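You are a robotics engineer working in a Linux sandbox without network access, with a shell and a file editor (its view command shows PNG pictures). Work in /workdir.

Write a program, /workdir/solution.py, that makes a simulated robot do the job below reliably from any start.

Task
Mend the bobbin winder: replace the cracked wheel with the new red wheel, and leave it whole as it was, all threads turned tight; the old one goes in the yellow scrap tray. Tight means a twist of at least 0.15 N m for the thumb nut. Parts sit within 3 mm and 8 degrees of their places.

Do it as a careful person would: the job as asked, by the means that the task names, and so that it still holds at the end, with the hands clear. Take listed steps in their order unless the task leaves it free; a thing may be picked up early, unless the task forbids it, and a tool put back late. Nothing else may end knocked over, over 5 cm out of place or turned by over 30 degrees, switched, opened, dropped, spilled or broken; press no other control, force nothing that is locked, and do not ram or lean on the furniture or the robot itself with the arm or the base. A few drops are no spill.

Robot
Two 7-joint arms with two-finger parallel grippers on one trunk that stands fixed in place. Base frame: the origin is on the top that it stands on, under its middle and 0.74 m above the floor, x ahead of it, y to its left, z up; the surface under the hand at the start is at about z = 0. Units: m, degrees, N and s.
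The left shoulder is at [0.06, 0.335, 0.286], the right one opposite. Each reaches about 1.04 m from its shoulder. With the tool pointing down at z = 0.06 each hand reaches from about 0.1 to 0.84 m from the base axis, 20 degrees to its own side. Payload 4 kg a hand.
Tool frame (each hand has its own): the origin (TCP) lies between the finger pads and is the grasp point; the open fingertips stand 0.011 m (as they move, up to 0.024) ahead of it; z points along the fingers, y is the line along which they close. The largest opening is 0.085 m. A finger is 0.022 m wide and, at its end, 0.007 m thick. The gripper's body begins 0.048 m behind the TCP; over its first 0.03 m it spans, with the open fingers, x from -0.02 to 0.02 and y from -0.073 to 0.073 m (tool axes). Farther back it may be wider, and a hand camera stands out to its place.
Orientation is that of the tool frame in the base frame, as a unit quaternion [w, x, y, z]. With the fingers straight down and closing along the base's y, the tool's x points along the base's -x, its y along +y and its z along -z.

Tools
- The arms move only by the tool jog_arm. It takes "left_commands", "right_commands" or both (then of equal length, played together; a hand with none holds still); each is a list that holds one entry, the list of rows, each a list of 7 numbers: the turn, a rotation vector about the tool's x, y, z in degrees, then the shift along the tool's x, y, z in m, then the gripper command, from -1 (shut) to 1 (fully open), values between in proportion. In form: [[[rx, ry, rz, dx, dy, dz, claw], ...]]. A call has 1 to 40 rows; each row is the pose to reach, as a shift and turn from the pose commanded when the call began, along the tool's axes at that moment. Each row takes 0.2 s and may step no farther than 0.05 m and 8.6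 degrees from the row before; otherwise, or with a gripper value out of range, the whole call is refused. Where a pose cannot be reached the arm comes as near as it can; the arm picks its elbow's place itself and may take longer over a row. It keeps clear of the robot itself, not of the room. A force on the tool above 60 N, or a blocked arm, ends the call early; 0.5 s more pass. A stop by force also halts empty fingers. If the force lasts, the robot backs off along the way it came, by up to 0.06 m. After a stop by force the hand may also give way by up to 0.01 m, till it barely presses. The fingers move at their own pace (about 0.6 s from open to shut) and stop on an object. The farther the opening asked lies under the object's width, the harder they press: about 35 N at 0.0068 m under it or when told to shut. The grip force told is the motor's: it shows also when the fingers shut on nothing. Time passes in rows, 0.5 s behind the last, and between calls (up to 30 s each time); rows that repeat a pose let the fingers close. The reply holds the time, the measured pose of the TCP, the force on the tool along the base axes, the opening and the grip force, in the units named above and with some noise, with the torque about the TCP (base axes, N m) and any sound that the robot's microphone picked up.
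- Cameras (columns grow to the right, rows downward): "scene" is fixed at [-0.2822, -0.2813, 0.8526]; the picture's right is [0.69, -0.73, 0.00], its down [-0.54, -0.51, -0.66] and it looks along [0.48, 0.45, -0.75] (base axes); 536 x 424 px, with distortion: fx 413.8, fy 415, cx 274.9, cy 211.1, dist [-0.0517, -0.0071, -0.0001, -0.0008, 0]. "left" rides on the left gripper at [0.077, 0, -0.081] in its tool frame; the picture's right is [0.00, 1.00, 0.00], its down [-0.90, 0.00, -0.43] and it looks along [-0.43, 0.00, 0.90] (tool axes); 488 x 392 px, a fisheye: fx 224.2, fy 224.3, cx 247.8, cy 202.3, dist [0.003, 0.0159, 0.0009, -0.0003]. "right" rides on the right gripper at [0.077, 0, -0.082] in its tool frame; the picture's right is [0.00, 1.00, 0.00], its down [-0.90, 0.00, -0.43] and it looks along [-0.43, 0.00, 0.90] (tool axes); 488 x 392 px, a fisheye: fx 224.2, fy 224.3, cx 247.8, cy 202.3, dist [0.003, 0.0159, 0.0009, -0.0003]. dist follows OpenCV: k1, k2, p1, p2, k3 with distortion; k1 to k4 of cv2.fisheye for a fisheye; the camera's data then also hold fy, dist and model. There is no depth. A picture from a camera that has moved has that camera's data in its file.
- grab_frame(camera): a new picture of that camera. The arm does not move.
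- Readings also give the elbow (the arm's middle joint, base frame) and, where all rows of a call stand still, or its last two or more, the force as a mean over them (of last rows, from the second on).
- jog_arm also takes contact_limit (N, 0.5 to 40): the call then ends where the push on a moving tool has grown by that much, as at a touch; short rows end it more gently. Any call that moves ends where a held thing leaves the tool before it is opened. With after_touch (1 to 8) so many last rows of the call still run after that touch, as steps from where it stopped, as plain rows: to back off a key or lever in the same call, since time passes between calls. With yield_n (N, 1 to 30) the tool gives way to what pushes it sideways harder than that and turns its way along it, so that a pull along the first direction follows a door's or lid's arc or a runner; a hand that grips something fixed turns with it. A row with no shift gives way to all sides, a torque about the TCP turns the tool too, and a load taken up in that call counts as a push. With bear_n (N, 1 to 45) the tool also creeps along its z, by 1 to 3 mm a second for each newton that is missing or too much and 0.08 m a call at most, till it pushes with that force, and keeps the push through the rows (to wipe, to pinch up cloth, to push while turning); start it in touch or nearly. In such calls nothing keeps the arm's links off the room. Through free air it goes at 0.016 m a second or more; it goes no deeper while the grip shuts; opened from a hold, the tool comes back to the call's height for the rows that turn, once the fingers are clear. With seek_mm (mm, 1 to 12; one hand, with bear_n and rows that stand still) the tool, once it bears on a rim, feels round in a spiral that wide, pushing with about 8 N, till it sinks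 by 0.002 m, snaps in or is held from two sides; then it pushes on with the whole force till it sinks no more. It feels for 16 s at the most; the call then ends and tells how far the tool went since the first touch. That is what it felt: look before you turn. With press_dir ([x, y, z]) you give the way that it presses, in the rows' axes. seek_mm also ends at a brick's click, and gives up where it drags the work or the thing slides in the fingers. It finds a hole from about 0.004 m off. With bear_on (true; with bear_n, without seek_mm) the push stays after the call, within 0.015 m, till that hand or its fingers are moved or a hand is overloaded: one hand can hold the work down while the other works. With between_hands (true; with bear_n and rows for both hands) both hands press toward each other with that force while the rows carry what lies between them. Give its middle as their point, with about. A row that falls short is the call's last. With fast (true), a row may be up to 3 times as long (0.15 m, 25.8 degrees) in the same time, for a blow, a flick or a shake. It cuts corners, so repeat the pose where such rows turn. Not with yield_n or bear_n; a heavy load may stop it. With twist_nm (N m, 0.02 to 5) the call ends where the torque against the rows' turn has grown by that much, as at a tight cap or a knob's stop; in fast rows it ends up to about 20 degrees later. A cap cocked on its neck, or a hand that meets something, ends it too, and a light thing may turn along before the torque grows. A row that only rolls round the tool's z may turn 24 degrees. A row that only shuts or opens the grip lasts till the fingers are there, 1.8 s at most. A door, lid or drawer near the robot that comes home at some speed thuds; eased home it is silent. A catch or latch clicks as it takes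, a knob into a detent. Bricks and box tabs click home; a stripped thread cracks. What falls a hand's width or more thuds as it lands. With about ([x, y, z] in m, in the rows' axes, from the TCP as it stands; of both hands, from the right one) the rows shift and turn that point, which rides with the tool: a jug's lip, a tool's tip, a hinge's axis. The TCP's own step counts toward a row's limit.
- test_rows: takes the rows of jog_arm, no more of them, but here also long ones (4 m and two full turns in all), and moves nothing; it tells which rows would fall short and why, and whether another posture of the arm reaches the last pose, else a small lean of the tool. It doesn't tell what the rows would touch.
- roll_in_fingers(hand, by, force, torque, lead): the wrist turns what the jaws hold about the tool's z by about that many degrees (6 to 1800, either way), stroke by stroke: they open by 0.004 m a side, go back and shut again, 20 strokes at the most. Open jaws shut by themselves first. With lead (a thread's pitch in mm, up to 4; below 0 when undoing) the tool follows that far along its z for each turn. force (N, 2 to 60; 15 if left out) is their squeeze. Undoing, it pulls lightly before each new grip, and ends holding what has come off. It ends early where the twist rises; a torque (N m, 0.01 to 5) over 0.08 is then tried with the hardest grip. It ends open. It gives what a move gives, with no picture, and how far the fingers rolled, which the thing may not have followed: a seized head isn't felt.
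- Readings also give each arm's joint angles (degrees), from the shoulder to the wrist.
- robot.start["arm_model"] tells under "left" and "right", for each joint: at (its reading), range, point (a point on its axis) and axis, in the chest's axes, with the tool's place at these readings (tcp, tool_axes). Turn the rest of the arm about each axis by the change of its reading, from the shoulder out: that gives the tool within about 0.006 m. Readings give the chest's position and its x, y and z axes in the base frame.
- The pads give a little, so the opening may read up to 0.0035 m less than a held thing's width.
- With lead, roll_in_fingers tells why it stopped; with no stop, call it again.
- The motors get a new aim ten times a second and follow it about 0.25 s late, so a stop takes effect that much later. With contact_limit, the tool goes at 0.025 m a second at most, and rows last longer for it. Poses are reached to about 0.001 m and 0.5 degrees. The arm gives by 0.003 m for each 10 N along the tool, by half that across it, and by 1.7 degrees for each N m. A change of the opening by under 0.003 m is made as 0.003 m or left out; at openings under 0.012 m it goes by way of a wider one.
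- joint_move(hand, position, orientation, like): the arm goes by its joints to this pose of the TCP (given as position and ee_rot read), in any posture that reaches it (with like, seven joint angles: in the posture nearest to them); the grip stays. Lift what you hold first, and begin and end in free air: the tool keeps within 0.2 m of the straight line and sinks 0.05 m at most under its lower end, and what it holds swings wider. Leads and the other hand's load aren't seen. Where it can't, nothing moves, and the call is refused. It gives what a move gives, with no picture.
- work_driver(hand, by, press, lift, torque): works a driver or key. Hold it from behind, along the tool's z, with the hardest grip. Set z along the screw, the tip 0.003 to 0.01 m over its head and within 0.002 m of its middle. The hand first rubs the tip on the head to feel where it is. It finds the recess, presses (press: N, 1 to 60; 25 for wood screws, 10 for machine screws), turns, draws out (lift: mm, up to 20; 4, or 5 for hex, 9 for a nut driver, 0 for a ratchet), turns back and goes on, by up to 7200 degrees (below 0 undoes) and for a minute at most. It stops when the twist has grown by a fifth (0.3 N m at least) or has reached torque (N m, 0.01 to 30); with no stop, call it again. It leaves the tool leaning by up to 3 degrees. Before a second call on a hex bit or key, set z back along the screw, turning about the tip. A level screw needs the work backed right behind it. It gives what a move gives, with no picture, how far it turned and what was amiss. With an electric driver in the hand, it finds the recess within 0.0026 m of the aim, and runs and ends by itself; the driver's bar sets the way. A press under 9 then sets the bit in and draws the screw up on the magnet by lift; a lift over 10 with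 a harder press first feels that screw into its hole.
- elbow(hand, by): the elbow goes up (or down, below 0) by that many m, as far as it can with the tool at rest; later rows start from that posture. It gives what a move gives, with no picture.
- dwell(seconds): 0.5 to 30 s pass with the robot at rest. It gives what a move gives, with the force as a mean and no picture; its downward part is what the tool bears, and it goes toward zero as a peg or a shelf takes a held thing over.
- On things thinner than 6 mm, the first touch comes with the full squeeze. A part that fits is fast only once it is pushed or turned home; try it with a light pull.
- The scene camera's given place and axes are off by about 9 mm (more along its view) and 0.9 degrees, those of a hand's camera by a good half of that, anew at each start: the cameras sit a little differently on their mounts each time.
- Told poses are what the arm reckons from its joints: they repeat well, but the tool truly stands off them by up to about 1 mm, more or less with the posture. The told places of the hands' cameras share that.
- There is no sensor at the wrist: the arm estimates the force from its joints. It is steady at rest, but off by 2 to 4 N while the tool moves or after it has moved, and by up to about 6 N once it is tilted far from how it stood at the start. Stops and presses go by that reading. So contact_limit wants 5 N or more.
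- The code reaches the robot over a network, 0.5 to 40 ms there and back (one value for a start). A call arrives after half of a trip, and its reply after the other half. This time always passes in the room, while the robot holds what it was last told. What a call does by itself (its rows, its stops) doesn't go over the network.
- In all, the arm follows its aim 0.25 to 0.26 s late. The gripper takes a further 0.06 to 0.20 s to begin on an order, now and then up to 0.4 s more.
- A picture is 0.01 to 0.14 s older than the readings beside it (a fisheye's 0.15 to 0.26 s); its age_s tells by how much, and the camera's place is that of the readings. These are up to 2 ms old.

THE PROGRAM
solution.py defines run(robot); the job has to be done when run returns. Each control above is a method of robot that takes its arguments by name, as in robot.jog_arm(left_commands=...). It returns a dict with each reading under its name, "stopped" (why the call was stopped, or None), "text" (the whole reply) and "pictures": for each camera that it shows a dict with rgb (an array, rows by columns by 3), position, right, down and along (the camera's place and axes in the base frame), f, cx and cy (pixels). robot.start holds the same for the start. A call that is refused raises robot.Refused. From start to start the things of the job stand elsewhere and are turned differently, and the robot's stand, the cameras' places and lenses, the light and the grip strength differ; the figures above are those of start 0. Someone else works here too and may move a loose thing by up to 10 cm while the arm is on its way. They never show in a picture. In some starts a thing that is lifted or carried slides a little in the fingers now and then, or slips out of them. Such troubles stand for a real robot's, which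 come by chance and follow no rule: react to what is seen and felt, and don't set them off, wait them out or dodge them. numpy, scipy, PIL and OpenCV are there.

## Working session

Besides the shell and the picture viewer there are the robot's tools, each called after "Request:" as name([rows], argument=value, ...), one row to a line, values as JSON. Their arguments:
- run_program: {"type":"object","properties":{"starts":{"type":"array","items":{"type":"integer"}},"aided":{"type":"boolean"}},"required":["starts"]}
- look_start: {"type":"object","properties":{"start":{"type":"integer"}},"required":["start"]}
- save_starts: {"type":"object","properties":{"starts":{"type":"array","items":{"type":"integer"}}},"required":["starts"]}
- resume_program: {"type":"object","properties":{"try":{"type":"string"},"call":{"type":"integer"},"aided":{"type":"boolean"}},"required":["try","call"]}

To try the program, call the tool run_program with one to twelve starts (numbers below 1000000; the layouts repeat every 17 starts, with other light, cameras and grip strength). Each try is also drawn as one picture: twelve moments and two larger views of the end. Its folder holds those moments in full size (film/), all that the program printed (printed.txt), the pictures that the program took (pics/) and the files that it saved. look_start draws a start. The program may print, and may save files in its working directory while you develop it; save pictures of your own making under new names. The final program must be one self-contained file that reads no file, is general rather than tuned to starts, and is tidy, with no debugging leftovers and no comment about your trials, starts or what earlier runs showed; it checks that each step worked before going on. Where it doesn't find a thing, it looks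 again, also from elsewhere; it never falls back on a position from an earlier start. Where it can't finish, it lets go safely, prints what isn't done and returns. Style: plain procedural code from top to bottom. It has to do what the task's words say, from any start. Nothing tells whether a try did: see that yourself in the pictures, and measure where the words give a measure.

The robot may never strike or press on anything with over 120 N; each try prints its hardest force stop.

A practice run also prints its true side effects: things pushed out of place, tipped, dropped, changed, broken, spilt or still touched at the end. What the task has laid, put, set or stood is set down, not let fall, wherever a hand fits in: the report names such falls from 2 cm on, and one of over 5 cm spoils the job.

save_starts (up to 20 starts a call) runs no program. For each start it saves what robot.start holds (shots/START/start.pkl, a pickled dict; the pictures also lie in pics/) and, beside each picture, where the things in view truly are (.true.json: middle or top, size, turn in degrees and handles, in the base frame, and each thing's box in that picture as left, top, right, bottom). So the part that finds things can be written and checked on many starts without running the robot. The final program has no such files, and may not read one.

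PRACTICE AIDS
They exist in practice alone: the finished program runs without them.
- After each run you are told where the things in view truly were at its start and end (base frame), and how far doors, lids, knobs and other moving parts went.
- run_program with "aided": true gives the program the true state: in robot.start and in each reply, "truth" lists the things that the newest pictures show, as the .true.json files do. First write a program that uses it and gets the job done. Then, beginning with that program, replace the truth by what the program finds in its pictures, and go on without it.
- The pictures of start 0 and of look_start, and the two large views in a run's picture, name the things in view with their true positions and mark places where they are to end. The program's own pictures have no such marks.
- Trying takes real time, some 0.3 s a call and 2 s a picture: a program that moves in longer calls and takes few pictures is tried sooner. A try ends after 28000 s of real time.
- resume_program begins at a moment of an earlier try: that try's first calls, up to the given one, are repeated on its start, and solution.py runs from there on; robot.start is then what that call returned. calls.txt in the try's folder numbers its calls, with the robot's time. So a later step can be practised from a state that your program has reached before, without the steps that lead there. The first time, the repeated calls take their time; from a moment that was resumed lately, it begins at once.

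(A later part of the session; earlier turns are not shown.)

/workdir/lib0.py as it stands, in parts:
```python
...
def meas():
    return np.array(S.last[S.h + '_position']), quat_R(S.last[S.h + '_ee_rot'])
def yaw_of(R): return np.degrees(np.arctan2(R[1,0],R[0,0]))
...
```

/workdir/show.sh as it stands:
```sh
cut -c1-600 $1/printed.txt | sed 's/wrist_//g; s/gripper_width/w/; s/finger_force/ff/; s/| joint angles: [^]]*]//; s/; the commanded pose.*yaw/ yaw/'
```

```bash
cd /workdir; grep -v '^grip' runs/009_start0/log.txt | sed -e 's/wrist_//g' -e 's/gripper_width/w/' -e 's/finger_force/ff/' -e 's/joint angles/J/' -e 's/position/p/' | cut -c1-460 | tail -n +12
```

```text
mode 1
go [0.185 0.069 0.125] err [ 0.2 -1.  -0.1] yaw 90.2  F [-0.5, 1.1, -1.9] w 0.0365 t 17.5
go [0.185 0.069 0.07 ] err [-0.5 -0.3 -0.4] yaw 90.2  F [0.4, 0.5, 0.5] w 0.0365 t 18.4
   >> time_s: 24.5 | p: [0.1855, 0.0689, 0.0705] | force: [2.4, 1.8, -0.8] | torque: [-0.01, -0.36, -0.06] | w: 0.0261 | ff: 34.8 | J: [54.4, 37.0, -26.0, 109.9, 25.0, 38.5, 55.0] yaw 150.7 real 56
   >> time_s: 31.6 | p: [0.1858, 0.069, 0.0713] | force: [1.3, 2.6, -1.6] | torque: [0.05, -0.12, -0.22] | w: 0.0261 | ff: 35.3 | J: [51.6, 38.1, -30.6, 109.6, 29.6, 40.1, 50.6] yaw 150.6 real 74
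   >> time_s: 38.7 | p: [0.1859, 0.0687, 0.0712] | force: [2.2, 1.3, -0.8] | torque: [-0.01, 0.04, 0.09] | w: 0.0261 | ff: 35.0 | J: [45.5, 41.1, -40.3, 109.5, 38.3, 43.4, 42.8] yaw 150.6 real 91
   >> time_s: 45.6 | p: [0.1857, 0.0687, 0.0721] | force: [2.7, 0.7, -1.4] | torque: [0.12, 0.0, -0.02] | w: 0.0261 | ff: 34.7 | J: [41.8, 43.5, -46.7, 109.4, 43.8, 46.4, 38.1] yaw 150.8 real 107
   >> time_s: 52.3 | p: [0.1857, 0.0688, 0.0714] | force: [2.0, 2.0, -0.3] | torque: [0.14, 0.04, 0.07] | w: 0.0261 | ff: 35.1 | J: [45.5, 41.0, -40.4, 109.6, 38.5, 43.4, 42.7] yaw 150.8 real 125
   >> time_s: 59.6 | p: [0.1857, 0.0689, 0.0721] | force: [1.7, 2.7, -1.6] | torque: [-0.02, -0.26, 0.22] | w: 0.0261 | ff: 35.0 | J: [47.7, 39.8, -37.0, 109.5, 35.5, 42.3, 45.6] yaw 151.0 real 142
    T thumb nut [0.185, 0.249, 0.05] -90.0 0 [0.043, 0.057]
    T thumb nut [0.185, 0.069, 0.053] 90.0 0 [0.045, 0.06]
   >> time_s: 66.7 | p: [0.1859, 0.0689, 0.0729] | force: [1.4, -0.3, -0.9] | torque: [0.13, -0.27, -0.08] | w: 0.0261 | ff: 34.8 | J: [48.9, 39.1, -34.9, 109.3, 33.1, 41.9, 47.7] yaw 150.9 real 159
   >> time_s: 73.8 | p: [0.1864, 0.0685, 0.0736] | force: [2.3, -1.0, -1.4] | torque: [0.05, 0.05, 0.02] | w: 0.0261 | ff: 35.0 | J: [51.4, 37.8, -30.8, 109.6, 29.5, 40.5, 50.9] yaw 150.7 real 174
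   >> time_s: 81.0 | p: [0.1856, 0.0689, 0.0738] | force: [1.4, 0.7, -0.5] | torque: [0.34, -0.13, 0.0] | w: 0.0261 | ff: 34.4 | J: [51.3, 37.9, -31.1, 109.5, 29.5, 40.7, 50.9] yaw 150.9 real 188
   >> time_s: 88.4 | p: [0.1855, 0.0688, 0.0741] | force: [1.8, 2.1, -1.0] | torque: [0.04, -0.15, 0.04] | w: 0.0261 | ff: 34.6 | J: [51.2, 37.9, -31.2, 109.3, 29.5, 40.9, 50.8] yaw 150.6 real 203
   >> time_s: 95.7 | p: [0.1857, 0.0689, 0.0746] | force: [0.9, 0.8, -2.2] | torque: [0.18, -0.28, 0.07] | w: 0.0261 | ff: 34.8 | J: [51.2, 37.8, -31.1, 109.4, 29.3, 40.7, 50.9] yaw 150.6 real 219
   >> time_s: 102.8 | p: [0.1857, 0.0689, 0.0749] | force: [2.6, 1.8, -0.4] | torque: [0.27, 0.04, 0.2] | w: 0.0261 | ff: 35.0 | J: [51.3, 37.8, -31.0, 109.4, 29.3, 40.8, 51.0] yaw 150.7 real 234
    T thumb nut [0.185, 0.249, 0.05] -90.0 0 [0.043, 0.057]
    T thumb nut [0.185, 0.069, 0.055] -89.0 0 [0.048, 0.063]
   >> time_s: 111.2 | p: [0.1859, 0.0688, 0.0749] | force: [2.4, -1.6, -0.3] | torque: [0.27, -0.15, 0.14] | w: 0.0261 | ff: 34.8 | J: [51.2, 37.8, -31.3, 109.4, 29.7, 40.9, 50.8] yaw 151.0 real 251
   >> time_s: 119.3 | p: [0.1863, 0.0688, 0.076] | force: [3.6, -0.8, 0.7] | torque: [0.0, 0.0, -0.12] | w: 0.0261 | ff: 34.9 | J: [51.1, 37.7, -31.4, 109.3, 29.4, 41.1, 51.3] yaw 151.0 real 269
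   >> time_s: 127.7 | p: [0.1858, 0.0686, 0.076] | force: [1.0, 0.3, -0.5] | torque: [0.01, 0.07, 0.1] | w: 0.0261 | ff: 34.4 | J: [51.4, 37.6, -31.0, 109.4, 29.2, 40.9, 50.8] yaw 150.6 real 285
   >> time_s: 136.0 | p: [0.1855, 0.069, 0.0764] | force: [0.7, -1.7, -1.2] | torque: [0.28, 0.01, -0.01] | w: 0.0261 | ff: 34.6 | J: [50.9, 37.7, -31.5, 109.3, 29.2, 41.1, 51.3] yaw 150.9 real 299
   >> time_s: 144.4 | p: [0.1856, 0.0685, 0.0762] | force: [1.7, 1.3, -2.2] | torque: [-0.09, 0.09, -0.1] | w: 0.0261 | ff: 34.9 | J: [51.0, 37.6, -31.3, 109.4, 29.1, 40.9, 50.9] yaw 150.5 real 314
    T thumb nut [0.185, 0.249, 0.05] -90.0 0 [0.043, 0.057]
    T thumb nut [0.185, 0.069, 0.057] -56.0 1 [0.049, 0.064]
go [0.185  0.069  0.0962] err [ 0.1 -0.3  0.1] yaw 150.5  F [-0.3, -0.2, -3.5] w 0.0261 t 146.4
    T thumb nut [0.185, 0.249, 0.05] -90.0 0 [0.043, 0.057]
    T thumb nut [0.184, 0.069, 0.077] -56.0 1 [0.069, 0.084]
--- nut (0, 0) 0
go [0.185  0.069  0.0822] err [-0.4 -0.5 -0.3] yaw 150.5  F [-0.9, 0.2, -0.7] w 0.0261 t 147.2
go [0.185  0.069  0.0712] err [ 0.8 -0.2  4.8] yaw 150.8 STOP F [-0.2, 0.5, -0.1] w 0.0261 t 149.6
    T thumb nut [0.185, 0.249, 0.05] -90.0 0 [0.043, 0.057]
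    T thumb nut [0.185, 0.069, 0.056] -55.0 0 [0.049, 0.064]
   >> time_s: 154.1 | p: [0.1849, 0.069, 0.0756] | force: [0.5, -1.6, 6.6] | torque: [-0.27, 0.09, -0.04] | w: 0.0261 | ff: 34.8 | J: [79.4, 33.3, 9.7, 110.3, -8.7, 37.1, -63.9] yaw 0.5 real 344
    T thumb nut [0.185, 0.249, 0.05] -90.0 0 [0.043, 0.057]
    T thumb nut [0.185, 0.069, 0.056] 155.0 0 [0.049, 0.063]
go [0.1849 0.069  0.0796] err [ 0.  0. -4.] yaw 0.6  F [1.0, 0.8, -3.0] w 0.0261 t 155.7
   >> time_s: 155.7 | p: [0.1849, 0.069, 0.0756] | force: [1.0, 0.8, -3.0] | torque: [-0.19, 0.06, -0.08] | w: 0.0261 | ff: 34.8 | J: [79.4, 33.3, 9.7, 110.3, -8.6, 37.1, -63.8] yaw 0.6 real 350
    T thumb nut [0.185, 0.249, 0.05] -90.0 0 [0.043, 0.057]
    T thumb nut [0.185, 0.069, 0.056] 155.0 0 [0.049, 0.063]
   >> time_s: 159.0 | p: [0.1855, 0.069, 0.0775] | force: [2.4, 0.6, -2.0] | torque: [0.07, 0.4, -0.13] | w: 0.0255 | ff: 34.8 | J: [41.4, 43.2, -47.4, 108.8, 42.9, 47.6, 88.8] yaw -159.3 real 360
go [0.1855 0.069  0.0822] err [-0.3 -0.4 -3. ] yaw -159.3  F [1.9, -0.4, -3.0] w 0.0255 t 160.2
   >> time_s: 160.2 | p: [0.1852, 0.0686, 0.0792] | force: [1.9, -0.4, -3.0] | torque: [0.07, 0.18, 0.02] | w: 0.0255 | ff: 34.9 | J: [41.3, 42.9, -47.6, 108.9, 42.8, 47.7, 88.9] yaw -159.3 real 363
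    T thumb nut [0.185, 0.249, 0.05] -90.0 0 [0.043, 0.057]
    T thumb nut [0.185, 0.069, 0.059] -3.0 0 [0.052, 0.067]
--- nut (1.2, 0) 0
go [0.1862 0.069  0.0822] err [ 0.5 -0.8 -2.7] yaw 151.0  F [-0.6, 0.1, -1.8] w 0.0255 t 162.1
go [0.1862 0.069  0.0712] err [-0.2  0.   5.1] yaw 151.2 STOP F [-0.2, 0.8, -0.5] w 0.0255 t 164.0
    T thumb nut [0.185, 0.249, 0.05] -90.0 0 [0.043, 0.057]
    T thumb nut [0.185, 0.069, 0.056] -51.0 0 [0.049, 0.063]
   >> time_s: 168.5 | p: [0.1857, 0.069, 0.0757] | force: [-2.4, 0.2, 3.3] | torque: [0.02, 0.35, 0.03] | w: 0.0252 | ff: 34.5 | J: [76.6, 33.2, 6.5, 110.4, -6.5, 36.7, -65.0] yaw 1.0 real 388
    T thumb nut [0.185, 0.249, 0.05] -90.0 0 [0.043, 0.057]
    T thumb nut [0.185, 0.069, 0.056] 163.0 0 [0.049, 0.063]
go [0.1857 0.069  0.0797] err [-0.1  0.1 -4. ] yaw 0.8  F [-1.9, 2.4, -5.3] w 0.0252 t 170.1
   >> time_s: 170.1 | p: [0.1856, 0.0691, 0.0757] | force: [-1.9, 2.4, -5.3] | torque: [0.17, 0.33, 0.04] | w: 0.0252 | ff: 35.1 | J: [77.0, 33.2, 6.7, 110.3, -6.4, 36.8, -65.4] yaw 0.8 real 395
    T thumb nut [0.185, 0.249, 0.05] -90.0 0 [0.043, 0.057]
    T thumb nut [0.185, 0.069, 0.056] 163.0 0 [0.049, 0.063]
   >> time_s: 173.4 | p: [0.1861, 0.069, 0.0789] | force: [-1.6, -0.5, 1.4] | torque: [0.25, -0.01, 0.03] | w: 0.0252 | ff: 34.4 | J: [40.1, 44.4, -50.3, 108.7, 45.6, 49.6, 86.4] yaw -159.3 real 406
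go [0.1861 0.069  0.0822] err [ 1.2  0.2 -1.7] yaw -159.3  F [-0.6, 0.0, -1.4] w 0.0252 t 174.6
   >> time_s: 174.6 | p: [0.1873, 0.0692, 0.0805] | force: [-0.6, 0.0, -1.4] | torque: [-0.14, -0.2, 0.0] | w: 0.0252 | ff: 34.7 | J: [39.9, 44.3, -50.4, 108.4, 45.3, 49.9, 86.8] yaw -159.3 real 410
    T thumb nut [0.185, 0.249, 0.05] -90.0 0 [0.043, 0.057]
    T thumb nut [0.187, 0.069, 0.061] 4.0 1 [0.053, 0.068]
--- nut (0, 2.2) 1
go [0.185  0.0712 0.0822] err [ 1.2 -0.4 -2.1] yaw 150.9  F [0.4, -0.3, 0.2] w 0.0252 t 176.5
go [0.185  0.0712 0.0712] err [ 0.9 -0.7  8.3] yaw 150.8 STOP F [0.0, -1.0, 0.3] w 0.0252 t 177.9
    T thumb nut [0.185, 0.249, 0.05] -90.0 0 [0.043, 0.057]
    T thumb nut [0.185, 0.07, 0.06] -46.0 0 [0.052, 0.067]
   >> time_s: 183.8 | p: [0.1854, 0.0695, 0.0762] | force: [-0.1, -0.3, 0.8] | mean force: [-0.33, -1.01, 4.78] | torque: [0.11, 0.02, -0.07] | w: 0.0252 | ff: 35.1 | J: [47.6, 39.7, -37.3, 108.7, 34.5, 43.7, 45.9] | the right tool went since the first touch: [-0.0003, -0.0014, -0.0031] | stopped in row 2 (right hand): it sank and bears again, or is held from two sides; the commanded pose is now the measured one yaw 150.6 real 436
    T thumb nut [0.185, 0.249, 0.05] -90.0 0 [0.043, 0.057]
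    T thumb nut [0.185, 0.069, 0.056] -46.0 0 [0.049, 0.063]
   >> time_s: 188.3 | p: [0.1854, 0.0693, 0.0755] | force: [-0.3, -0.4, 2.0] | torque: [-0.06, 0.1, -0.01] | w: 0.0252 | ff: 34.9 | J: [75.5, 33.4, 4.1, 110.0, -3.3, 37.0, -69.1] yaw 0.3 real 450
    T thumb nut [0.185, 0.249, 0.05] -90.0 0 [0.043, 0.057]
    T thumb nut [0.185, 0.069, 0.056] 165.0 0 [0.049, 0.063]
go [0.1854 0.0693 0.0795] err [ 0.  0. -4.] yaw 0.5  F [0.1, 1.8, -6.8] w 0.0252 t 189.8
   >> time_s: 189.8 | p: [0.1854, 0.0693, 0.0755] | force: [0.1, 1.8, -6.8] | torque: [-0.02, 0.05, -0.03] | w: 0.0252 | ff: 34.8 | J: [75.4, 33.3, 4.0, 110.0, -3.3, 37.0, -68.9] yaw 0.5 real 455
    T thumb nut [0.185, 0.249, 0.05] -90.0 0 [0.043, 0.057]
    T thumb nut [0.185, 0.069, 0.056] 165.0 0 [0.049, 0.063]
   >> time_s: 193.2 | p: [0.1861, 0.0692, 0.0781] | force: [0.3, 0.4, -1.3] | torque: [-0.09, 0.17, 0.04] | w: 0.0252 | ff: 34.7 | J: [39.2, 45.4, -51.8, 108.2, 46.2, 50.6, 85.9] yaw -159.5 real 467
go [0.1861 0.0692 0.0822] err [ 0.2 -0.8 -1.4] yaw -159.6  F [0.0, 1.4, -2.0] w 0.0252 t 194.3
   >> time_s: 194.3 | p: [0.1863, 0.0684, 0.0808] | force: [0.0, 1.4, -2.0] | torque: [-0.02, 0.19, 0.17] | w: 0.0252 | ff: 34.4 | J: [39.0, 45.1, -52.0, 108.2, 45.8, 50.9, 86.0] yaw -159.6 real 470
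    T thumb nut [0.185, 0.249, 0.05] -90.0 0 [0.043, 0.057]
    T thumb nut [0.186, 0.068, 0.061] 5.0 1 [0.053, 0.068]
--- nut (1.0, 1.0) 1
go [0.186  0.07   0.0822] err [ 0.1  0.5 -1.4] yaw 150.9  F [-0.1, 0.7, -1.0] w 0.0252 t 196.3
go [0.186  0.07   0.0712] err [-0.6 -0.8  5.1] yaw 151.0 STOP F [-0.5, 0.6, 0.4] w 0.0252 t 198.2
    T thumb nut [0.185, 0.249, 0.05] -90.0 0 [0.043, 0.057]
    T thumb nut [0.185, 0.069, 0.056] -44.0 0 [0.049, 0.063]
   >> time_s: 203.6 | p: [0.1852, 0.069, 0.0761] | force: [0.0, 1.4, 0.5] | mean force: [-0.61, -0.09, 4.66] | torque: [-0.21, -0.06, 0.19] | w: 0.0252 | ff: 34.7 | J: [46.6, 39.7, -38.5, 109.5, 36.0, 42.9, 44.5] | the right tool went since the first touch: [-0.0002, -0.0003, -0.0002] | stopped in row 2 (right hand): it sank and bears again, or is held from two sides; the commanded pose is now the measured one yaw 150.3 real 501
    T thumb nut [0.185, 0.249, 0.05] -90.0 0 [0.043, 0.057]
    T thumb nut [0.185, 0.069, 0.056] -45.0 0 [0.049, 0.063]
   >> time_s: 208.1 | p: [0.1855, 0.069, 0.0755] | force: [-0.7, -0.1, 3.6] | torque: [-0.14, 0.03, 0.13] | w: 0.0252 | ff: 35.1 | J: [74.8, 33.1, 3.1, 110.5, -2.3, 36.1, -69.9] yaw 0.3 real 515
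    T thumb nut [0.185, 0.249, 0.05] -90.0 0 [0.043, 0.057]
    T thumb nut [0.185, 0.069, 0.056] 165.0 0 [0.049, 0.063]
go [0.1855 0.069  0.0795] err [ 0.3  0.  -4. ] yaw 0.3  F [0.9, 1.4, -5.0] w 0.0252 t 209.7
   >> time_s: 209.7 | p: [0.1858, 0.069, 0.0755] | force: [0.9, 1.4, -5.0] | torque: [0.07, 0.06, 0.04] | w: 0.0252 | ff: 35.2 | J: [74.0, 33.2, 2.5, 110.4, -2.8, 36.4, -69.1] yaw 0.3 real 521
    T thumb nut [0.185, 0.249, 0.05] -90.0 0 [0.043, 0.057]
    T thumb nut [0.185, 0.069, 0.056] 165.0 0 [0.049, 0.063]
   >> time_s: 213.0 | p: [0.1855, 0.0689, 0.0785] | force: [0.9, 0.7, -0.8] | torque: [-0.04, 0.09, 0.06] | w: 0.0252 | ff: 34.5 | J: [38.5, 45.4, -52.5, 108.9, 47.0, 50.0, 85.1] yaw -159.5 real 532
go [0.1855 0.0689 0.0822] err [ 0.  -0.3 -1.7] yaw -159.7  F [0.6, 0.6, -1.1] w 0.0252 t 214.2
   >> time_s: 214.2 | p: [0.1855, 0.0686, 0.0805] | force: [0.6, 0.6, -1.1] | torque: [-0.04, 0.19, 0.1] | w: 0.0252 | ff: 34.6 | J: [38.4, 45.1, -52.6, 108.9, 46.8, 50.2, 85.1] yaw -159.7 real 535
    T thumb nut [0.185, 0.249, 0.05] -90.0 0 [0.043, 0.057]
    T thumb nut [0.185, 0.069, 0.061] 5.0 0 [0.053, 0.068]
--- nut (0, 0) 1
go [0.185  0.069  0.0822] err [-0.4  0.2 -1.5] yaw 150.9  F [1.3, 0.5, -0.9] w 0.0252 t 216.1
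go [0.185  0.069  0.0712] err [0.5 0.1 5.1] yaw 151.0 STOP F [0.9, -1.4, -0.5] w 0.0252 t 218.0
    T thumb nut [0.185, 0.249, 0.05] -90.0 0 [0.043, 0.057]
    T thumb nut [0.185, 0.069, 0.056] -44.0 0 [0.049, 0.063]
   >> time_s: 227.3 | p: [0.1853, 0.0694, 0.0762] | force: [1.0, -1.0, -1.1] | mean force: [1.34, 0.09, 3.59] | torque: [0.09, 0.19, -0.08] | w: 0.0252 | ff: 34.6 | J: [45.8, 40.3, -39.5, 109.0, 36.0, 43.8, 44.7] | the right tool went since the first touch: [-0.0002, 0.0003, -0.0002] | stopped in row 2 (right hand): it sank and bears again, or is held from two sides; the commanded pose is now the measured one yaw 150.3 real 572
    T thumb nut [0.185, 0.249, 0.05] -90.0 0 [0.043, 0.057]
    T thumb nut [0.185, 0.069, 0.056] -45.0 1 [0.049, 0.064]
   >> time_s: 231.8 | p: [0.1856, 0.0692, 0.0756] | force: [0.7, -2.7, 1.9] | torque: [0.09, -0.13, 0.09] | w: 0.0252 | ff: 35.4 | J: [73.3, 33.2, 1.9, 110.2, -2.5, 36.5, -69.4] yaw 0.3 real 586
    T thumb nut [0.185, 0.249, 0.05] -90.0 0 [0.043, 0.057]
    T thumb nut [0.185, 0.069, 0.056] 165.0 0 [0.049, 0.063]
go [0.1856 0.0692 0.0796] err [-0.2  0.  -4. ] yaw 0.1  F [2.3, -0.9, -5.3] w 0.0252 t 233.4
   >> time_s: 233.4 | p: [0.1854, 0.0692, 0.0756] | force: [2.3, -0.9, -5.3] | torque: [0.07, -0.06, 0.0] | w: 0.0252 | ff: 34.7 | J: [74.0, 33.3, 2.4, 110.1, -2.2, 36.7, -70.2] yaw 0.1 real 592
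    T thumb nut [0.185, 0.249, 0.05] -90.0 0 [0.043, 0.057]
    T thumb nut [0.185, 0.069, 0.056] 165.0 0 [0.049, 0.063]
   >> time_s: 241.2 | p: [0.1854, 0.0692, 0.0775] | force: [-0.6, -1.3, -0.5] | torque: [0.13, -0.08, 0.04] | w: 0.0252 | ff: 35.1 | J: [79.7, 33.1, 10.3, 110.3, -9.1, 37.4, -62.9] yaw 0.9 real 611
   >> time_s: 249.7 | p: [0.1853, 0.0692, 0.0768] | force: [0.1, -0.7, -1.1] | torque: [0.27, 0.33, 0.11] | w: 0.0252 | ff: 34.8 | J: [79.8, 33.3, 10.3, 110.2, -9.0, 37.4, -63.6] yaw 0.3 real 631
   >> time_s: 256.8 | p: [0.1856, 0.0691, 0.0771] | force: [1.5, -4.0, -0.3] | torque: [0.31, 0.18, -0.09] | w: 0.0252 | ff: 35.0 | J: [79.7, 33.2, 10.2, 110.2, -8.8, 37.4, -63.9] yaw 0.3 real 648
   >> time_s: 265.5 | p: [0.1854, 0.069, 0.0763] | force: [0.4, -0.9, -0.2] | torque: [-0.15, 0.02, -0.01] | w: 0.0252 | ff: 35.0 | J: [79.2, 33.3, 9.6, 110.3, -8.8, 37.1, -63.4] yaw 0.6 real 669
   >> time_s: 272.7 | p: [0.1852, 0.069, 0.0764] | force: [0.7, 0.4, 0.6] | torque: [-0.12, 0.2, 0.06] | w: 0.0252 | ff: 34.8 | J: [79.6, 33.2, 9.8, 110.5, -8.4, 36.9, -64.0] yaw 0.6 real 688
   >> time_s: 279.9 | p: [0.1856, 0.0692, 0.0753] | force: [1.8, -2.4, -1.1] | torque: [-0.04, -0.11, 0.04] | w: 0.0252 | ff: 34.8 | J: [79.2, 33.3, 9.7, 110.4, -8.7, 36.9, -63.7] yaw 0.5 real 704
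   >> time_s: 286.9 | p: [0.1852, 0.0691, 0.0754] | force: [1.0, -0.4, -1.2] | torque: [-0.18, -0.03, 0.14] | w: 0.0252 | ff: 34.7 | J: [79.1, 33.3, 9.5, 110.4, -8.5, 36.9, -63.7] yaw 0.6 real 718
   >> time_s: 293.9 | p: [0.1859, 0.0692, 0.0751] | force: [2.0, -2.3, -1.1] | torque: [0.09, -0.04, 0.0] | w: 0.0252 | ff: 34.8 | J: [80.1, 33.5, 10.8, 110.4, -9.4, 37.0, -63.1] yaw 0.3 real 734
   >> time_s: 299.7 | p: [0.1854, 0.0693, 0.075] | force: [0.6, -0.4, -0.2] | torque: [-0.11, 0.0, -0.06] | w: 0.0252 | ff: 34.7 | J: [56.7, 36.0, -22.7, 109.3, 21.2, 39.0, 23.9] | stopped in row 3 (right hand): the torque grew by the amount asked; the commanded pose is now the measured one yaw 116.1 real 744
    T thumb nut [0.185, 0.249, 0.05] -90.0 0 [0.043, 0.057]
    T thumb nut [0.185, 0.069, 0.052] 11.0 0 [0.045, 0.06]
   >> time_s: 306.3 | p: [0.1856, 0.069, 0.0746] | force: [0.7, 0.0, -0.1] | torque: [-0.1, 0.09, 0.08] | w: 0.0252 | ff: 34.7 | J: [80.6, 33.5, 11.7, 110.5, -10.9, 37.0, -61.5] yaw 0.5 real 764
   >> time_s: 313.2 | p: [0.1855, 0.0692, 0.0747] | force: [-0.5, -1.3, -1.8] | torque: [0.18, -0.12, -0.03] | w: 0.0252 | ff: 34.7 | J: [63.7, 34.4, -12.2, 109.6, 11.1, 37.4, 2.0] | stopped in row 6 (right hand): the torque grew by the amount asked; the commanded pose is now the measured one yaw 84.7 real 780
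    T thumb nut [0.185, 0.249, 0.05] -90.0 0 [0.043, 0.057]
    T thumb nut [0.185, 0.069, 0.052] 158.0 0 [0.045, 0.059]
   >> time_s: 320.3 | p: [0.1851, 0.0691, 0.0738] | force: [-0.6, -0.3, -1.0] | torque: [0.07, -0.14, 0.17] | w: 0.0255 | ff: 35.1 | J: [79.6, 33.7, 10.3, 110.3, -9.6, 37.0, -63.0] yaw 0.5 real 800
   >> time_s: 328.0 | p: [0.1849, 0.0693, 0.0733] | force: [-1.0, 0.7, -2.3] | torque: [-0.19, -0.27, -0.04] | w: 0.0252 | ff: 34.9 | J: [80.2, 33.6, 11.2, 110.5, -10.7, 36.8, -61.7] yaw 0.6 real 819
   >> time_s: 336.8 | p: [0.1859, 0.0691, 0.0737] | force: [1.2, -0.3, -0.3] | torque: [0.05, 0.25, -0.06] | w: 0.0252 | ff: 34.7 | J: [79.7, 33.6, 10.6, 110.4, -10.0, 36.9, -61.8] yaw 0.9 real 846
   >> time_s: 343.8 | p: [0.1852, 0.0691, 0.0731] | force: [0.0, 1.4, -0.9] | torque: [-0.11, -0.12, 0.16] | w: 0.0252 | ff: 34.6 | J: [79.5, 33.6, 10.2, 110.5, -9.6, 36.8, -62.3] yaw 0.9 real 863
   >> time_s: 349.4 | p: [0.1856, 0.0694, 0.0723] | force: [0.5, 0.0, 0.4] | torque: [-0.13, 0.18, 0.09] | w: 0.0255 | ff: 35.0 | J: [54.6, 36.9, -25.7, 109.5, 24.3, 39.1, 36.6] | stopped in row 3 (right hand): the torque grew by the amount asked; the commanded pose is now the measured one yaw 131.6 real 874
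    T thumb nut [0.185, 0.249, 0.05] -90.0 0 [0.043, 0.057]
    T thumb nut [0.185, 0.069, 0.05] -87.0 0 [0.043, 0.057]
    T thumb nut [0.185, 0.249, 0.05] -90.0 0 [0.043, 0.057]
    T thumb nut [0.185, 0.069, 0.05] -87.0 0 [0.043, 0.057]
   >> time_s: 360.8 | p: [0.1853, 0.0695, 0.0722] | force: [-0.4, -0.8, -0.8] | mean force: [-0.37, -0.86, -0.76] | torque: [0.18, 0.0, -0.06] | w: 0.0383 | ff: 0.1 | J: [54.5, 36.9, -26.1, 109.6, 24.9, 39.0, 37.3] | fingers rolled: 0.0 | strokes: 2 | stopped: the twist at the wrist rose to the torque asked for yaw 133.0 real 901
    T thumb nut [0.185, 0.249, 0.05] -90.0 0 [0.043, 0.057]
    T thumb nut [0.185, 0.069, 0.05] -87.0 0 [0.043, 0.057]
   >> time_s: 372.4 | p: [0.1852, 0.0695, 0.0721] | force: [0.0, 0.4, -1.0] | mean force: [-0.06, 0.37, -0.95] | torque: [-0.12, 0.07, -0.03] | w: 0.0383 | ff: 0.1 | J: [54.6, 36.9, -26.1, 109.7, 25.2, 38.9, 37.2] | fingers rolled: 1.0 | strokes: 2 | stopped: the twist at the wrist rose to the torque asked for yaw 133.3 real 933
    T thumb nut [0.185, 0.249, 0.05] -90.0 0 [0.043, 0.057]
    T thumb nut [0.185, 0.069, 0.05] -88.0 0 [0.043, 0.057]
   >> time_s: 385.4 | p: [0.1854, 0.0689, 0.0717] | force: [0.1, -0.1, -0.1] | mean force: [0.15, -0.06, 0.0] | torque: [-0.11, 0.08, 0.06] | w: 0.0383 | ff: 0.1 | J: [60.2, 35.3, -17.8, 110.0, 17.6, 37.1, 13.4] | fingers rolled: 22.0 | strokes: 2 | stopped: the twist at the wrist rose to the torque asked for yaw 102.5 real 968
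    T thumb nut [0.185, 0.249, 0.05] -90.0 0 [0.043, 0.057]
    T thumb nut [0.185, 0.069, 0.05] -88.0 0 [0.043, 0.057]
   >> time_s: 387.2 | p: [0.1854, 0.0689, 0.0717] | force: [0.1, -0.1, 0.1] | torque: [0.03, 0.07, -0.12] | w: 0.0252 | ff: 34.8 | J: [59.9, 35.3, -18.3, 110.0, 18.0, 37.2, 14.6] yaw 104.0 real 974
   >> time_s: 388.0 | p: [0.1854, 0.069, 0.0717] | force: [-0.5, -0.8, -0.1] | torque: [0.07, -0.17, 0.04] | w: 0.0252 | ff: 34.8 | J: [59.6, 35.4, -18.7, 110.0, 18.4, 37.3, 15.5] yaw 105.3 real 976
   >> time_s: 388.7 | p: [0.1854, 0.0691, 0.0717] | force: [-0.6, -0.7, -0.4] | torque: [0.13, -0.19, -0.04] | w: 0.0252 | ff: 34.7 | J: [59.3, 35.5, -19.1, 110.0, 18.7, 37.3, 16.7] yaw 106.8 real 979
   >> time_s: 389.4 | p: [0.1854, 0.0691, 0.0717] | force: [-1.3, -1.2, 0.3] | torque: [0.14, -0.26, -0.01] | w: 0.0252 | ff: 35.0 | J: [59.0, 35.5, -19.5, 110.0, 19.0, 37.4, 17.6] yaw 108.0 real 981
   >> time_s: 390.2 | p: [0.1854, 0.069, 0.0717] | force: [-0.9, -0.8, 0.2] | torque: [0.15, 0.06, -0.19] | w: 0.0252 | ff: 35.3 | J: [58.7, 35.6, -19.9, 110.0, 19.4, 37.4, 18.8] yaw 109.5 real 983
   >> time_s: 390.9 | p: [0.1854, 0.069, 0.0717] | force: [-1.1, -1.3, -0.8] | torque: [0.17, -0.14, -0.16] | w: 0.0252 | ff: 35.0 | J: [58.3, 35.7, -20.3, 110.0, 19.7, 37.5, 19.9] yaw 110.8 real 986
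   >> time_s: 391.6 | p: [0.1854, 0.069, 0.0717] | force: [0.0, -1.0, 0.6] | torque: [0.04, 0.01, -0.08] | w: 0.0255 | ff: 34.6 | J: [58.0, 35.8, -20.9, 110.0, 20.2, 37.6, 21.3] yaw 112.7 real 988
   >> time_s: 392.4 | p: [0.1854, 0.069, 0.0717] | force: [-0.5, -1.2, 0.9] | torque: [0.09, -0.19, -0.2] | w: 0.0255 | ff: 34.7 | J: [57.7, 35.9, -21.3, 110.0, 20.6, 37.7, 22.4] yaw 114.1 real 991
    T thumb nut [0.185, 0.249, 0.05] -90.0 0 [0.043, 0.057]
    T thumb nut [0.185, 0.069, 0.05] -84.0 0 [0.043, 0.057]
```

```bash
cd /workdir; grep -v '^grip' runs/009_start2/log.txt | sed -e 's/wrist_//g' -e 's/gripper_width/w/' -e 's/finger_force/ff/' -e 's/joint angles/J/' -e 's/position/p/' | cut -c1-360 | awk 'NR<24 || NR>135' | grep -v 'T thumb nut \[0.167'; echo; grep -c . runs/009_start8/log.txt; grep -E 'trial|depth|grip' runs/009_start8/log.txt | tr '\n' ';'
```

```text
go [ 0.315 -0.585  0.4  ] err [0.5 0.1 0.3] yaw -44.7  F [-1.7, 0.4, 0.3] w 0.0853 t 3.8
   >> time_s: 3.8 | p: [0.3155, -0.5849, 0.4003] | force: [-1.7, 0.4, 0.3] | torque: [0.1, -0.08, -0.01] | w: 0.0853 | ff: 0.0 | J: [-25.5, 6.0, 22.7, 83.4, -2.5, 90.9, 3.4] yaw -44.7 real 5
go [ 0.4592 -0.018   0.37  ] err [-0.2  0.1  0.6] yaw 180.0  F [-0.1, -0.5, -0.8] w 0.0853 t 4.5
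go [ 0.27   -0.2014  0.37  ] err [-0.6  0.2 -0.5] yaw -153.5  F [0.1, 0.3, -0.9] w 0.0853 t 6.7
   >> time_s: 6.7 | p: [0.2694, -0.2012, 0.3695] | force: [0.1, 0.3, -0.9] | torque: [-0.19, 0.05, 0.02] | w: 0.0853 | ff: 0.1 | J: [68.1, 38.9, -0.9, 39.1, 0.7, 102.1, 84.8] yaw -153.5 real 12
go [ 0.27   -0.2014  0.37  ] err [-0.1  0.5 -0.3] yaw -73.7  F [-0.9, 0.2, -1.2] w 0.0853 t 9.4
   >> time_s: 9.4 | p: [0.2699, -0.2009, 0.3697] | force: [-0.9, 0.2, -1.2] | torque: [-0.07, -0.13, 0.01] | w: 0.0853 | ff: 0.0 | J: [73.4, 38.8, 14.2, 39.5, -8.8, 102.5, 9.7] yaw -73.7 real 19
go [ 0.27   -0.2014  0.37  ] err [-0.3 -0.  -0.3] yaw 6.5  F [-0.9, 0.3, -1.4] w 0.0853 t 12.2
   >> time_s: 12.2 | p: [0.2697, -0.2014, 0.3697] | force: [-0.9, 0.3, -1.4] | torque: [-0.09, -0.14, 0.01] | w: 0.0853 | ff: 0.1 | J: [78.4, 39.7, 29.2, 39.8, -18.7, 103.6, -66.1] yaw 6.5 real 26
go [ 0.2304 -0.2517  0.37  ] err [ 0.5  0.4 -0.7] yaw -45.2  F [-1.2, 0.4, 0.3] w 0.0853 t 14.2
go [ 0.2304 -0.2517  0.13  ] err [ 0.3 -0.4  0.6] yaw -45.0  F [-0.5, 0.0, -0.9] w 0.0853 t 16.0
mode 1
go [ 0.294  -0.3153  0.125 ] err [-0.3  0.5 -0.3] yaw -45.0  F [-0.2, 0.2, -0.6] w 0.0357 t 17.1
go [ 0.294  -0.3153  0.07  ] err [-0.3  0.   0. ] yaw -45.0  F [-0.3, -0.6, -1.0] w 0.0357 t 18.1
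   >> time_s: 24.5 | p: [0.2934, -0.3154, 0.0701] | force: [-0.9, 0.3, -1.2] | torque: [0.04, -0.21, 0.12] | w: 0.0252 | ff: 37.0 | J: [83.7, 69.8, 50.6, 41.3, -47.4, 82.3, -54.1] yaw 1.4 real 57
   >> time_s: 31.8 | p: [0.2933, -0.3155, 0.0703] | force: [-1.6, 0.7, -1.4] | torque: [-0.09, 0.05, -0.04] | w: 0.0252 | ff: 36.7 | J: [83.8, 70.0, 51.0, 41.1, -47.7, 82.5, -54.3] yaw 1.6 real 76
   >> time_s: 39.9 | p: [0.294, -0.3155, 0.0707] | force: [-0.3, -0.8, -0.4] | torque: [-0.14, -0.11, 0.16] | w: 0.0252 | ff: 36.5 | J: [83.6, 69.8, 50.3, 41.0, -47.0, 82.3, -54.2] yaw 1.3 real 96
   >> time_s: 48.7 | p: [0.294, -0.3154, 0.0709] | force: [0.6, -1.0, -2.5] | torque: [-0.06, -0.03, 0.07] | w: 0.0252 | ff: 36.8 | J: [83.6, 69.7, 50.0, 41.1, -46.7, 82.2, -54.2] yaw 1.3 real 117
   >> time_s: 56.9 | p: [0.2941, -0.3152, 0.0714] | force: [0.0, 0.7, -0.9] | torque: [-0.08, 0.01, 0.08] | w: 0.0252 | ff: 35.7 | J: [83.9, 69.7, 50.7, 41.3, -47.2, 82.3, -54.3] yaw 1.5 real 138
   >> time_s: 64.0 | p: [0.2935, -0.3153, 0.0721] | force: [0.4, 0.8, -0.7] | torque: [-0.04, 0.05, -0.04] | w: 0.0252 | ff: 36.4 | J: [83.8, 69.8, 50.8, 41.0, -47.3, 82.6, -54.5] yaw 1.5 real 156
    T thumb nut [0.294, -0.315, 0.053] 136.0 0 [0.045, 0.06]
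   >> time_s: 71.6 | p: [0.2939, -0.3152, 0.0723] | force: [0.2, 0.2, -1.7] | torque: [-0.01, 0.01, -0.03] | w: 0.0252 | ff: 36.9 | J: [83.9, 69.8, 51.1, 41.1, -47.6, 82.6, -54.3] yaw 1.5 real 173
   >> time_s: 306.7 | p: [0.296, -0.3141, 0.0737] | force: [4.8, -5.0, -1.2] | torque: [-0.24, -0.41, 0.1] | w: 0.0258 | ff: 36.5 | J: [59.8, 70.0, -40.1, 38.1, 38.4, 80.3, 64.8] yaw -148.5 real 794
   >> time_s: 314.9 | p: [0.2957, -0.3142, 0.0739] | force: [2.6, -3.1, -1.9] | torque: [-0.19, -0.51, -0.1] | w: 0.0258 | ff: 37.0 | J: [57.9, 72.1, -50.1, 37.8, 47.7, 82.7, 62.6] yaw -148.8 real 813
   >> time_s: 323.8 | p: [0.2964, -0.3141, 0.073] | force: [3.6, -3.8, -1.4] | torque: [-0.4, -0.3, 0.06] | w: 0.0255 | ff: 36.7 | J: [57.8, 72.0, -50.2, 38.3, 48.1, 82.4, 62.0] yaw -148.5 real 833
   >> time_s: 331.3 | p: [0.2963, -0.314, 0.0724] | force: [3.9, -2.4, -2.0] | torque: [-0.52, -0.42, 0.1] | w: 0.0255 | ff: 37.4 | J: [57.4, 72.6, -52.3, 38.0, 49.9, 83.1, 61.5] yaw -148.4 real 849
   >> time_s: 339.5 | p: [0.2956, -0.3144, 0.072] | force: [4.6, -4.3, -0.4] | torque: [-0.26, -0.29, -0.05] | w: 0.0255 | ff: 37.2 | J: [57.6, 72.6, -52.3, 38.2, 50.1, 83.0, 61.5] yaw -148.7 real 865
   >> time_s: 347.5 | p: [0.2961, -0.3141, 0.0718] | force: [2.9, -4.9, -0.7] | torque: [-0.38, -0.36, 0.13] | w: 0.0255 | ff: 36.8 | J: [57.1, 73.2, -54.2, 38.0, 51.7, 83.6, 60.8] yaw -148.1 real 885
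   >> time_s: 355.7 | p: [0.2964, -0.3141, 0.0714] | force: [4.9, -4.5, -0.1] | torque: [-0.36, -0.37, 0.04] | w: 0.0255 | ff: 36.8 | J: [57.2, 73.2, -54.4, 37.9, 51.9, 83.7, 61.7] yaw -149.0 real 906
   >> time_s: 363.7 | p: [0.2962, -0.3142, 0.0709] | force: [4.3, -4.0, -0.5] | torque: [-0.45, -0.29, 0.03] | w: 0.0252 | ff: 37.3 | J: [57.1, 73.1, -54.1, 38.3, 51.8, 83.3, 60.8] yaw -148.4 real 927
   >> time_s: 371.6 | p: [0.2956, -0.3143, 0.0707] | force: [4.2, -3.7, -0.2] | torque: [-0.37, -0.35, -0.02] | w: 0.0252 | ff: 36.8 | J: [57.1, 73.3, -54.7, 38.3, 52.4, 83.4, 60.6] yaw -148.4 real 949
   >> time_s: 380.9 | p: [0.2961, -0.3139, 0.0703] | force: [0.6, 0.1, -0.9] | torque: [-0.33, -0.08, -0.01] | w: 0.0252 | ff: 36.8 | J: [57.2, 73.3, -54.4, 38.1, 52.2, 83.6, 59.3] | stopped in row 10 (left hand): the torque grew by the amount asked; the commanded pose is now the measured one yaw -146.9 real 973
    T thumb nut [0.294, -0.315, 0.05] -11.0 0 [0.043, 0.058]
    T thumb nut [0.294, -0.315, 0.05] -11.0 0 [0.043, 0.058]
   >> time_s: 393.0 | p: [0.2967, -0.3145, 0.0705] | force: [-1.9, 0.5, -0.5] | mean force: [-1.94, 0.3, -0.66] | torque: [-0.3, -0.33, 0.0] | w: 0.0384 | ff: 0.0 | J: [56.8, 73.2, -55.0, 38.8, 52.8, 83.1, 78.1] | fingers rolled: 11.0 | strokes: 2 | stopped: the twist at the wrist rose to the torque asked for yaw -166.1 real 1007
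    T thumb nut [0.294, -0.315, 0.05] -31.0 0 [0.043, 0.057]
   >> time_s: 404.9 | p: [0.297, -0.3147, 0.0705] | force: [-0.3, -1.1, 0.4] | mean force: [-0.28, -1.16, 0.43] | torque: [-0.08, -0.2, 0.02] | w: 0.0384 | ff: 0.1 | J: [56.9, 73.2, -54.7, 38.6, 52.5, 83.0, 83.2] | fingers rolled: 1.0 | strokes: 2 | stopped: the twist at the wrist rose to the torque asked for yaw -171.1 real 1039
    T thumb nut [0.294, -0.315, 0.05] -36.0 0 [0.043, 0.057]
   >> time_s: 416.8 | p: [0.2972, -0.3155, 0.0707] | force: [-0.3, -0.8, -0.4] | mean force: [-0.33, -0.71, -0.5] | torque: [0.04, -0.1, -0.05] | w: 0.0384 | ff: 0.1 | J: [56.9, 73.3, -55.0, 38.5, 52.8, 83.1, 94.8] | fingers rolled: 2.0 | strokes: 2 | stopped: the twist at the wrist rose to the torque asked for yaw 177.4 real 1072
    T thumb nut [0.294, -0.315, 0.05] -46.0 0 [0.043, 0.057]
   >> time_s: 418.4 | p: [0.2971, -0.3154, 0.0707] | force: [-0.3, -0.8, -0.3] | torque: [-0.09, -0.13, -0.22] | w: 0.0252 | ff: 36.4 | J: [56.9, 73.3, -54.9, 38.4, 52.6, 83.1, 93.9] yaw 178.4 real 1078
   >> time_s: 419.2 | p: [0.2969, -0.3154, 0.0707] | force: [-0.5, 0.4, 0.1] | torque: [-0.06, -0.16, -0.33] | w: 0.0252 | ff: 36.6 | J: [57.0, 73.2, -54.6, 38.3, 52.4, 83.1, 92.5] yaw 179.8 real 1081
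   >> time_s: 420.1 | p: [0.2972, -0.3153, 0.0707] | force: [-1.6, -1.7, -0.9] | torque: [0.14, -0.09, -0.12] | w: 0.0252 | ff: 36.5 | J: [57.0, 73.3, -54.5, 38.1, 52.1, 83.2, 91.3] yaw -178.9 real 1083
   >> time_s: 420.8 | p: [0.2974, -0.3153, 0.0707] | force: [-0.7, -0.8, -0.8] | torque: [0.02, -0.13, -0.45] | w: 0.0252 | ff: 36.6 | J: [57.1, 73.3, -54.3, 38.0, 51.9, 83.3, 90.3] yaw -177.6 real 1085
   >> time_s: 421.5 | p: [0.2973, -0.3151, 0.0707] | force: [-0.4, -0.3, -2.1] | torque: [-0.03, -0.11, -0.41] | w: 0.0252 | ff: 36.9 | J: [56.8, 73.0, -54.1, 38.8, 51.8, 82.6, 88.2] yaw -175.9 real 1088
   >> time_s: 422.3 | p: [0.2973, -0.315, 0.0706] | force: [0.3, -0.7, -2.2] | torque: [0.04, 0.03, -0.28] | w: 0.0252 | ff: 37.3 | J: [57.0, 73.0, -53.8, 38.6, 51.5, 82.7, 86.7] yaw -174.2 real 1090
   >> time_s: 423.0 | p: [0.2973, -0.315, 0.0706] | force: [-0.9, 3.0, -1.2] | torque: [-0.37, -0.15, -0.39] | w: 0.0252 | ff: 37.2 | J: [57.1, 73.1, -53.6, 38.2, 51.3, 83.0, 85.7] yaw -173.0 real 1092
   >> time_s: 423.7 | p: [0.2974, -0.3147, 0.0705] | force: [-0.4, 3.0, -1.1] | torque: [-0.05, -0.15, -0.29] | w: 0.0255 | ff: 36.8 | J: [57.0, 72.9, -53.4, 38.4, 51.1, 82.7, 84.0] yaw -171.3 real 1094
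    T thumb nut [0.294, -0.315, 0.05] -40.0 0 [0.043, 0.057]

131
   >> time_s: 3.8 | position: [0.3148, -0.5855, 0.4001] | wrist_force: [1.5, 0.9, -1.0] | wrist_torque: [0.05, 0.28, 0.06] | gripper_width: 0.0851 | finger_force: 0.1 | joint angles: [-19.7, 6.3, 30.0, 83.5, -3.4, 91.1, 4.7] yaw -44.7 real 7;   >> time_s: 6.2 | position: [0.2698, -0.2016, 0.3699] | wrist_force: [0.0, -0.9, -0.5] | wrist_torque: [0.12, -0.01, 0.14] | gripper_width: 0.0851 | finger_force: 0.1 | joint angles: [69.7, 39.0, 3.8, 38.7, -2.3, 102.5, 86.5] yaw -153.7 real 14;   >> time_s: 8.9 | position: [0.2699, -0.2011, 0.3698] | wrist_force: [0.3, -1.0, 0.7] | wrist_torque: [0.04, 0.14, 0.04] | gripper_width: 0.0851 | finger_force: 0.0 | joint angles: [74.8, 39.1, 18.7, 39.3, -11.9, 103.0, 10.9] yaw -73.7 real 21;   >> time_s: 11.6 | position: [0.2697, -0.2018, 0.3705] | wrist_force: [0.0, -1.0, -0.5] | wrist_torque: [0.28, -0.09, -0.07] | gripper_width: 0.0851 | finger_force: 0.0 | joint angles: [79.8, 40.0, 33.7, 40.0, -21.7, 103.9, -64.8] yaw 6.5 real 28;grip 0 0.0196 27.5 [0.2, -0.6, -0.5] [0.2608, -0.2824, 0.0705] 18.5;--- trial bobbin (2, 0);   depth left mm 0.7;--- trial bobbin (0, -1);   depth left mm 0.7;--- trial bobbin (-0.7, 0);   depth left mm 0.3;--- trial bobbin (0, 0);   depth left mm 0.5;grip 0.034 0.0336 0.1 [-0.1, -1.4, 0.8] [0.2603, -0.2818, 0.0703] 39.3;grip 0 0.0403 27.8 [0.9, -0.9, -0.2] [0.2102, -0.2308, 0.0696] 45.3;--- trial crank (0, 0, 0);   depth left mm 0.0;--- trial crank (2, 0, 0);   depth left mm 0.0;--- trial crank (0, 1, 0);   depth left mm 0.0;--- trial crank (0, 0, 4);   depth left mm 0.0;--- trial crank (0, 0, 8);   depth left mm 0.1;--- trial crank (0, 0, 14);   depth left mm 8.4;   >> time_s: 74.0 | position: [0.2103, -0.231, 0.0698] | wrist_force: [0.2,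 -0.5, 0.8] | mean force: [-0.27, -0.04, 3.68] | wrist_torque: [0.15, -0.03, 0.02] | gripper_width: 0.0403 | finger_force: 27.8 | joint angles: [76.2, 49.8, 2.8, 74.8, -2.8, 55.5, 48.1] | the left tool went since the first touch: [0.0003, 0.0009, -0.0079] | stopped in row 2 (left hand): it sank and bears again, or is held from two sides; the commanded pose is now the measured one yaw -121.0 real 201;   depth left mm 0.3;--- trial crank (0, 0, 22);   depth left mm 8.9;   >> time_s: 84.2 | position: [0.2076, -0.229, 0.0796] | wrist_force: [1.5, -0.9, -0.4] | mean force: [0.52, 0.49, 4.73] | wrist_torque: [0.19, 0.1, -0.2] | gripper_width: 0.0403 | finger_force: 27.4 | joint angles: [77.4, 47.9, 4.2, 76.7, -3.6, 54.2, 40.2] | the left tool went since the first touch: [-0.0024, 0.003, 0.0012] | stopped in row 2 (left hand): it sank and bears again, or is held from two sides; the commanded pose is now the measured one yaw -112.7 real 234;   depth left mm 10.1;   >> time_s: 87.5 | position: [0.2082, -0.2296, 0.0748] | wrist_force: [1.6, -2.7, 1.0] | wrist_torque: [0.22, 0.0, 0.08] | gripper_width: 0.0403 | finger_force: 27.5 | joint angles: [82.2, 48.6, 13.4, 77.1, -12.3, 54.3, 6.3] yaw -72.6 real 246;   depth left mm 5.3;--- trial crank (1, 0, 30);   depth left mm 8.8;   >> time_s: 108.7 | position: [0.2081, -0.2295, 0.0791] | wrist_force: [0.2, -1.1, -0.2] | mean force: [0.05, -1.19, 5.51] | wrist_torque: [0.22, -0.03, -0.06] | gripper_width: 0.0403 | finger_force: 27.4 | joint angles: [76.6, 48.3, 2.7, 76.0, -2.1, 54.9, 32.4] | the left tool went since the first touch: [-0.0018, 0.0017, 0.0009] | stopped in row 2 (left hand): it sank and bears again, or is held from two sides; the commanded pose is now the measured one yaw -106.0 real 310;   depth left mm 9.6;   >> time_s: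 112.0 | position: [0.2082, -0.2299, 0.0713] | wrist_force: [0.8, 0.0, 0.9] | wrist_torque: [0.01, 0.02, 0.01] | gripper_width: 0.0403 | finger_force: 27.9 | joint angles: [81.5, 49.0, 12.0, 76.8, -10.9, 54.3, -1.3] yaw -66.0 real 323;   depth left mm 1.8;grip 0.055 0.0556 0.1 [-0.2, 0.5, 0.8] [0.2081, -0.2299, 0.0711] 113.0;
```

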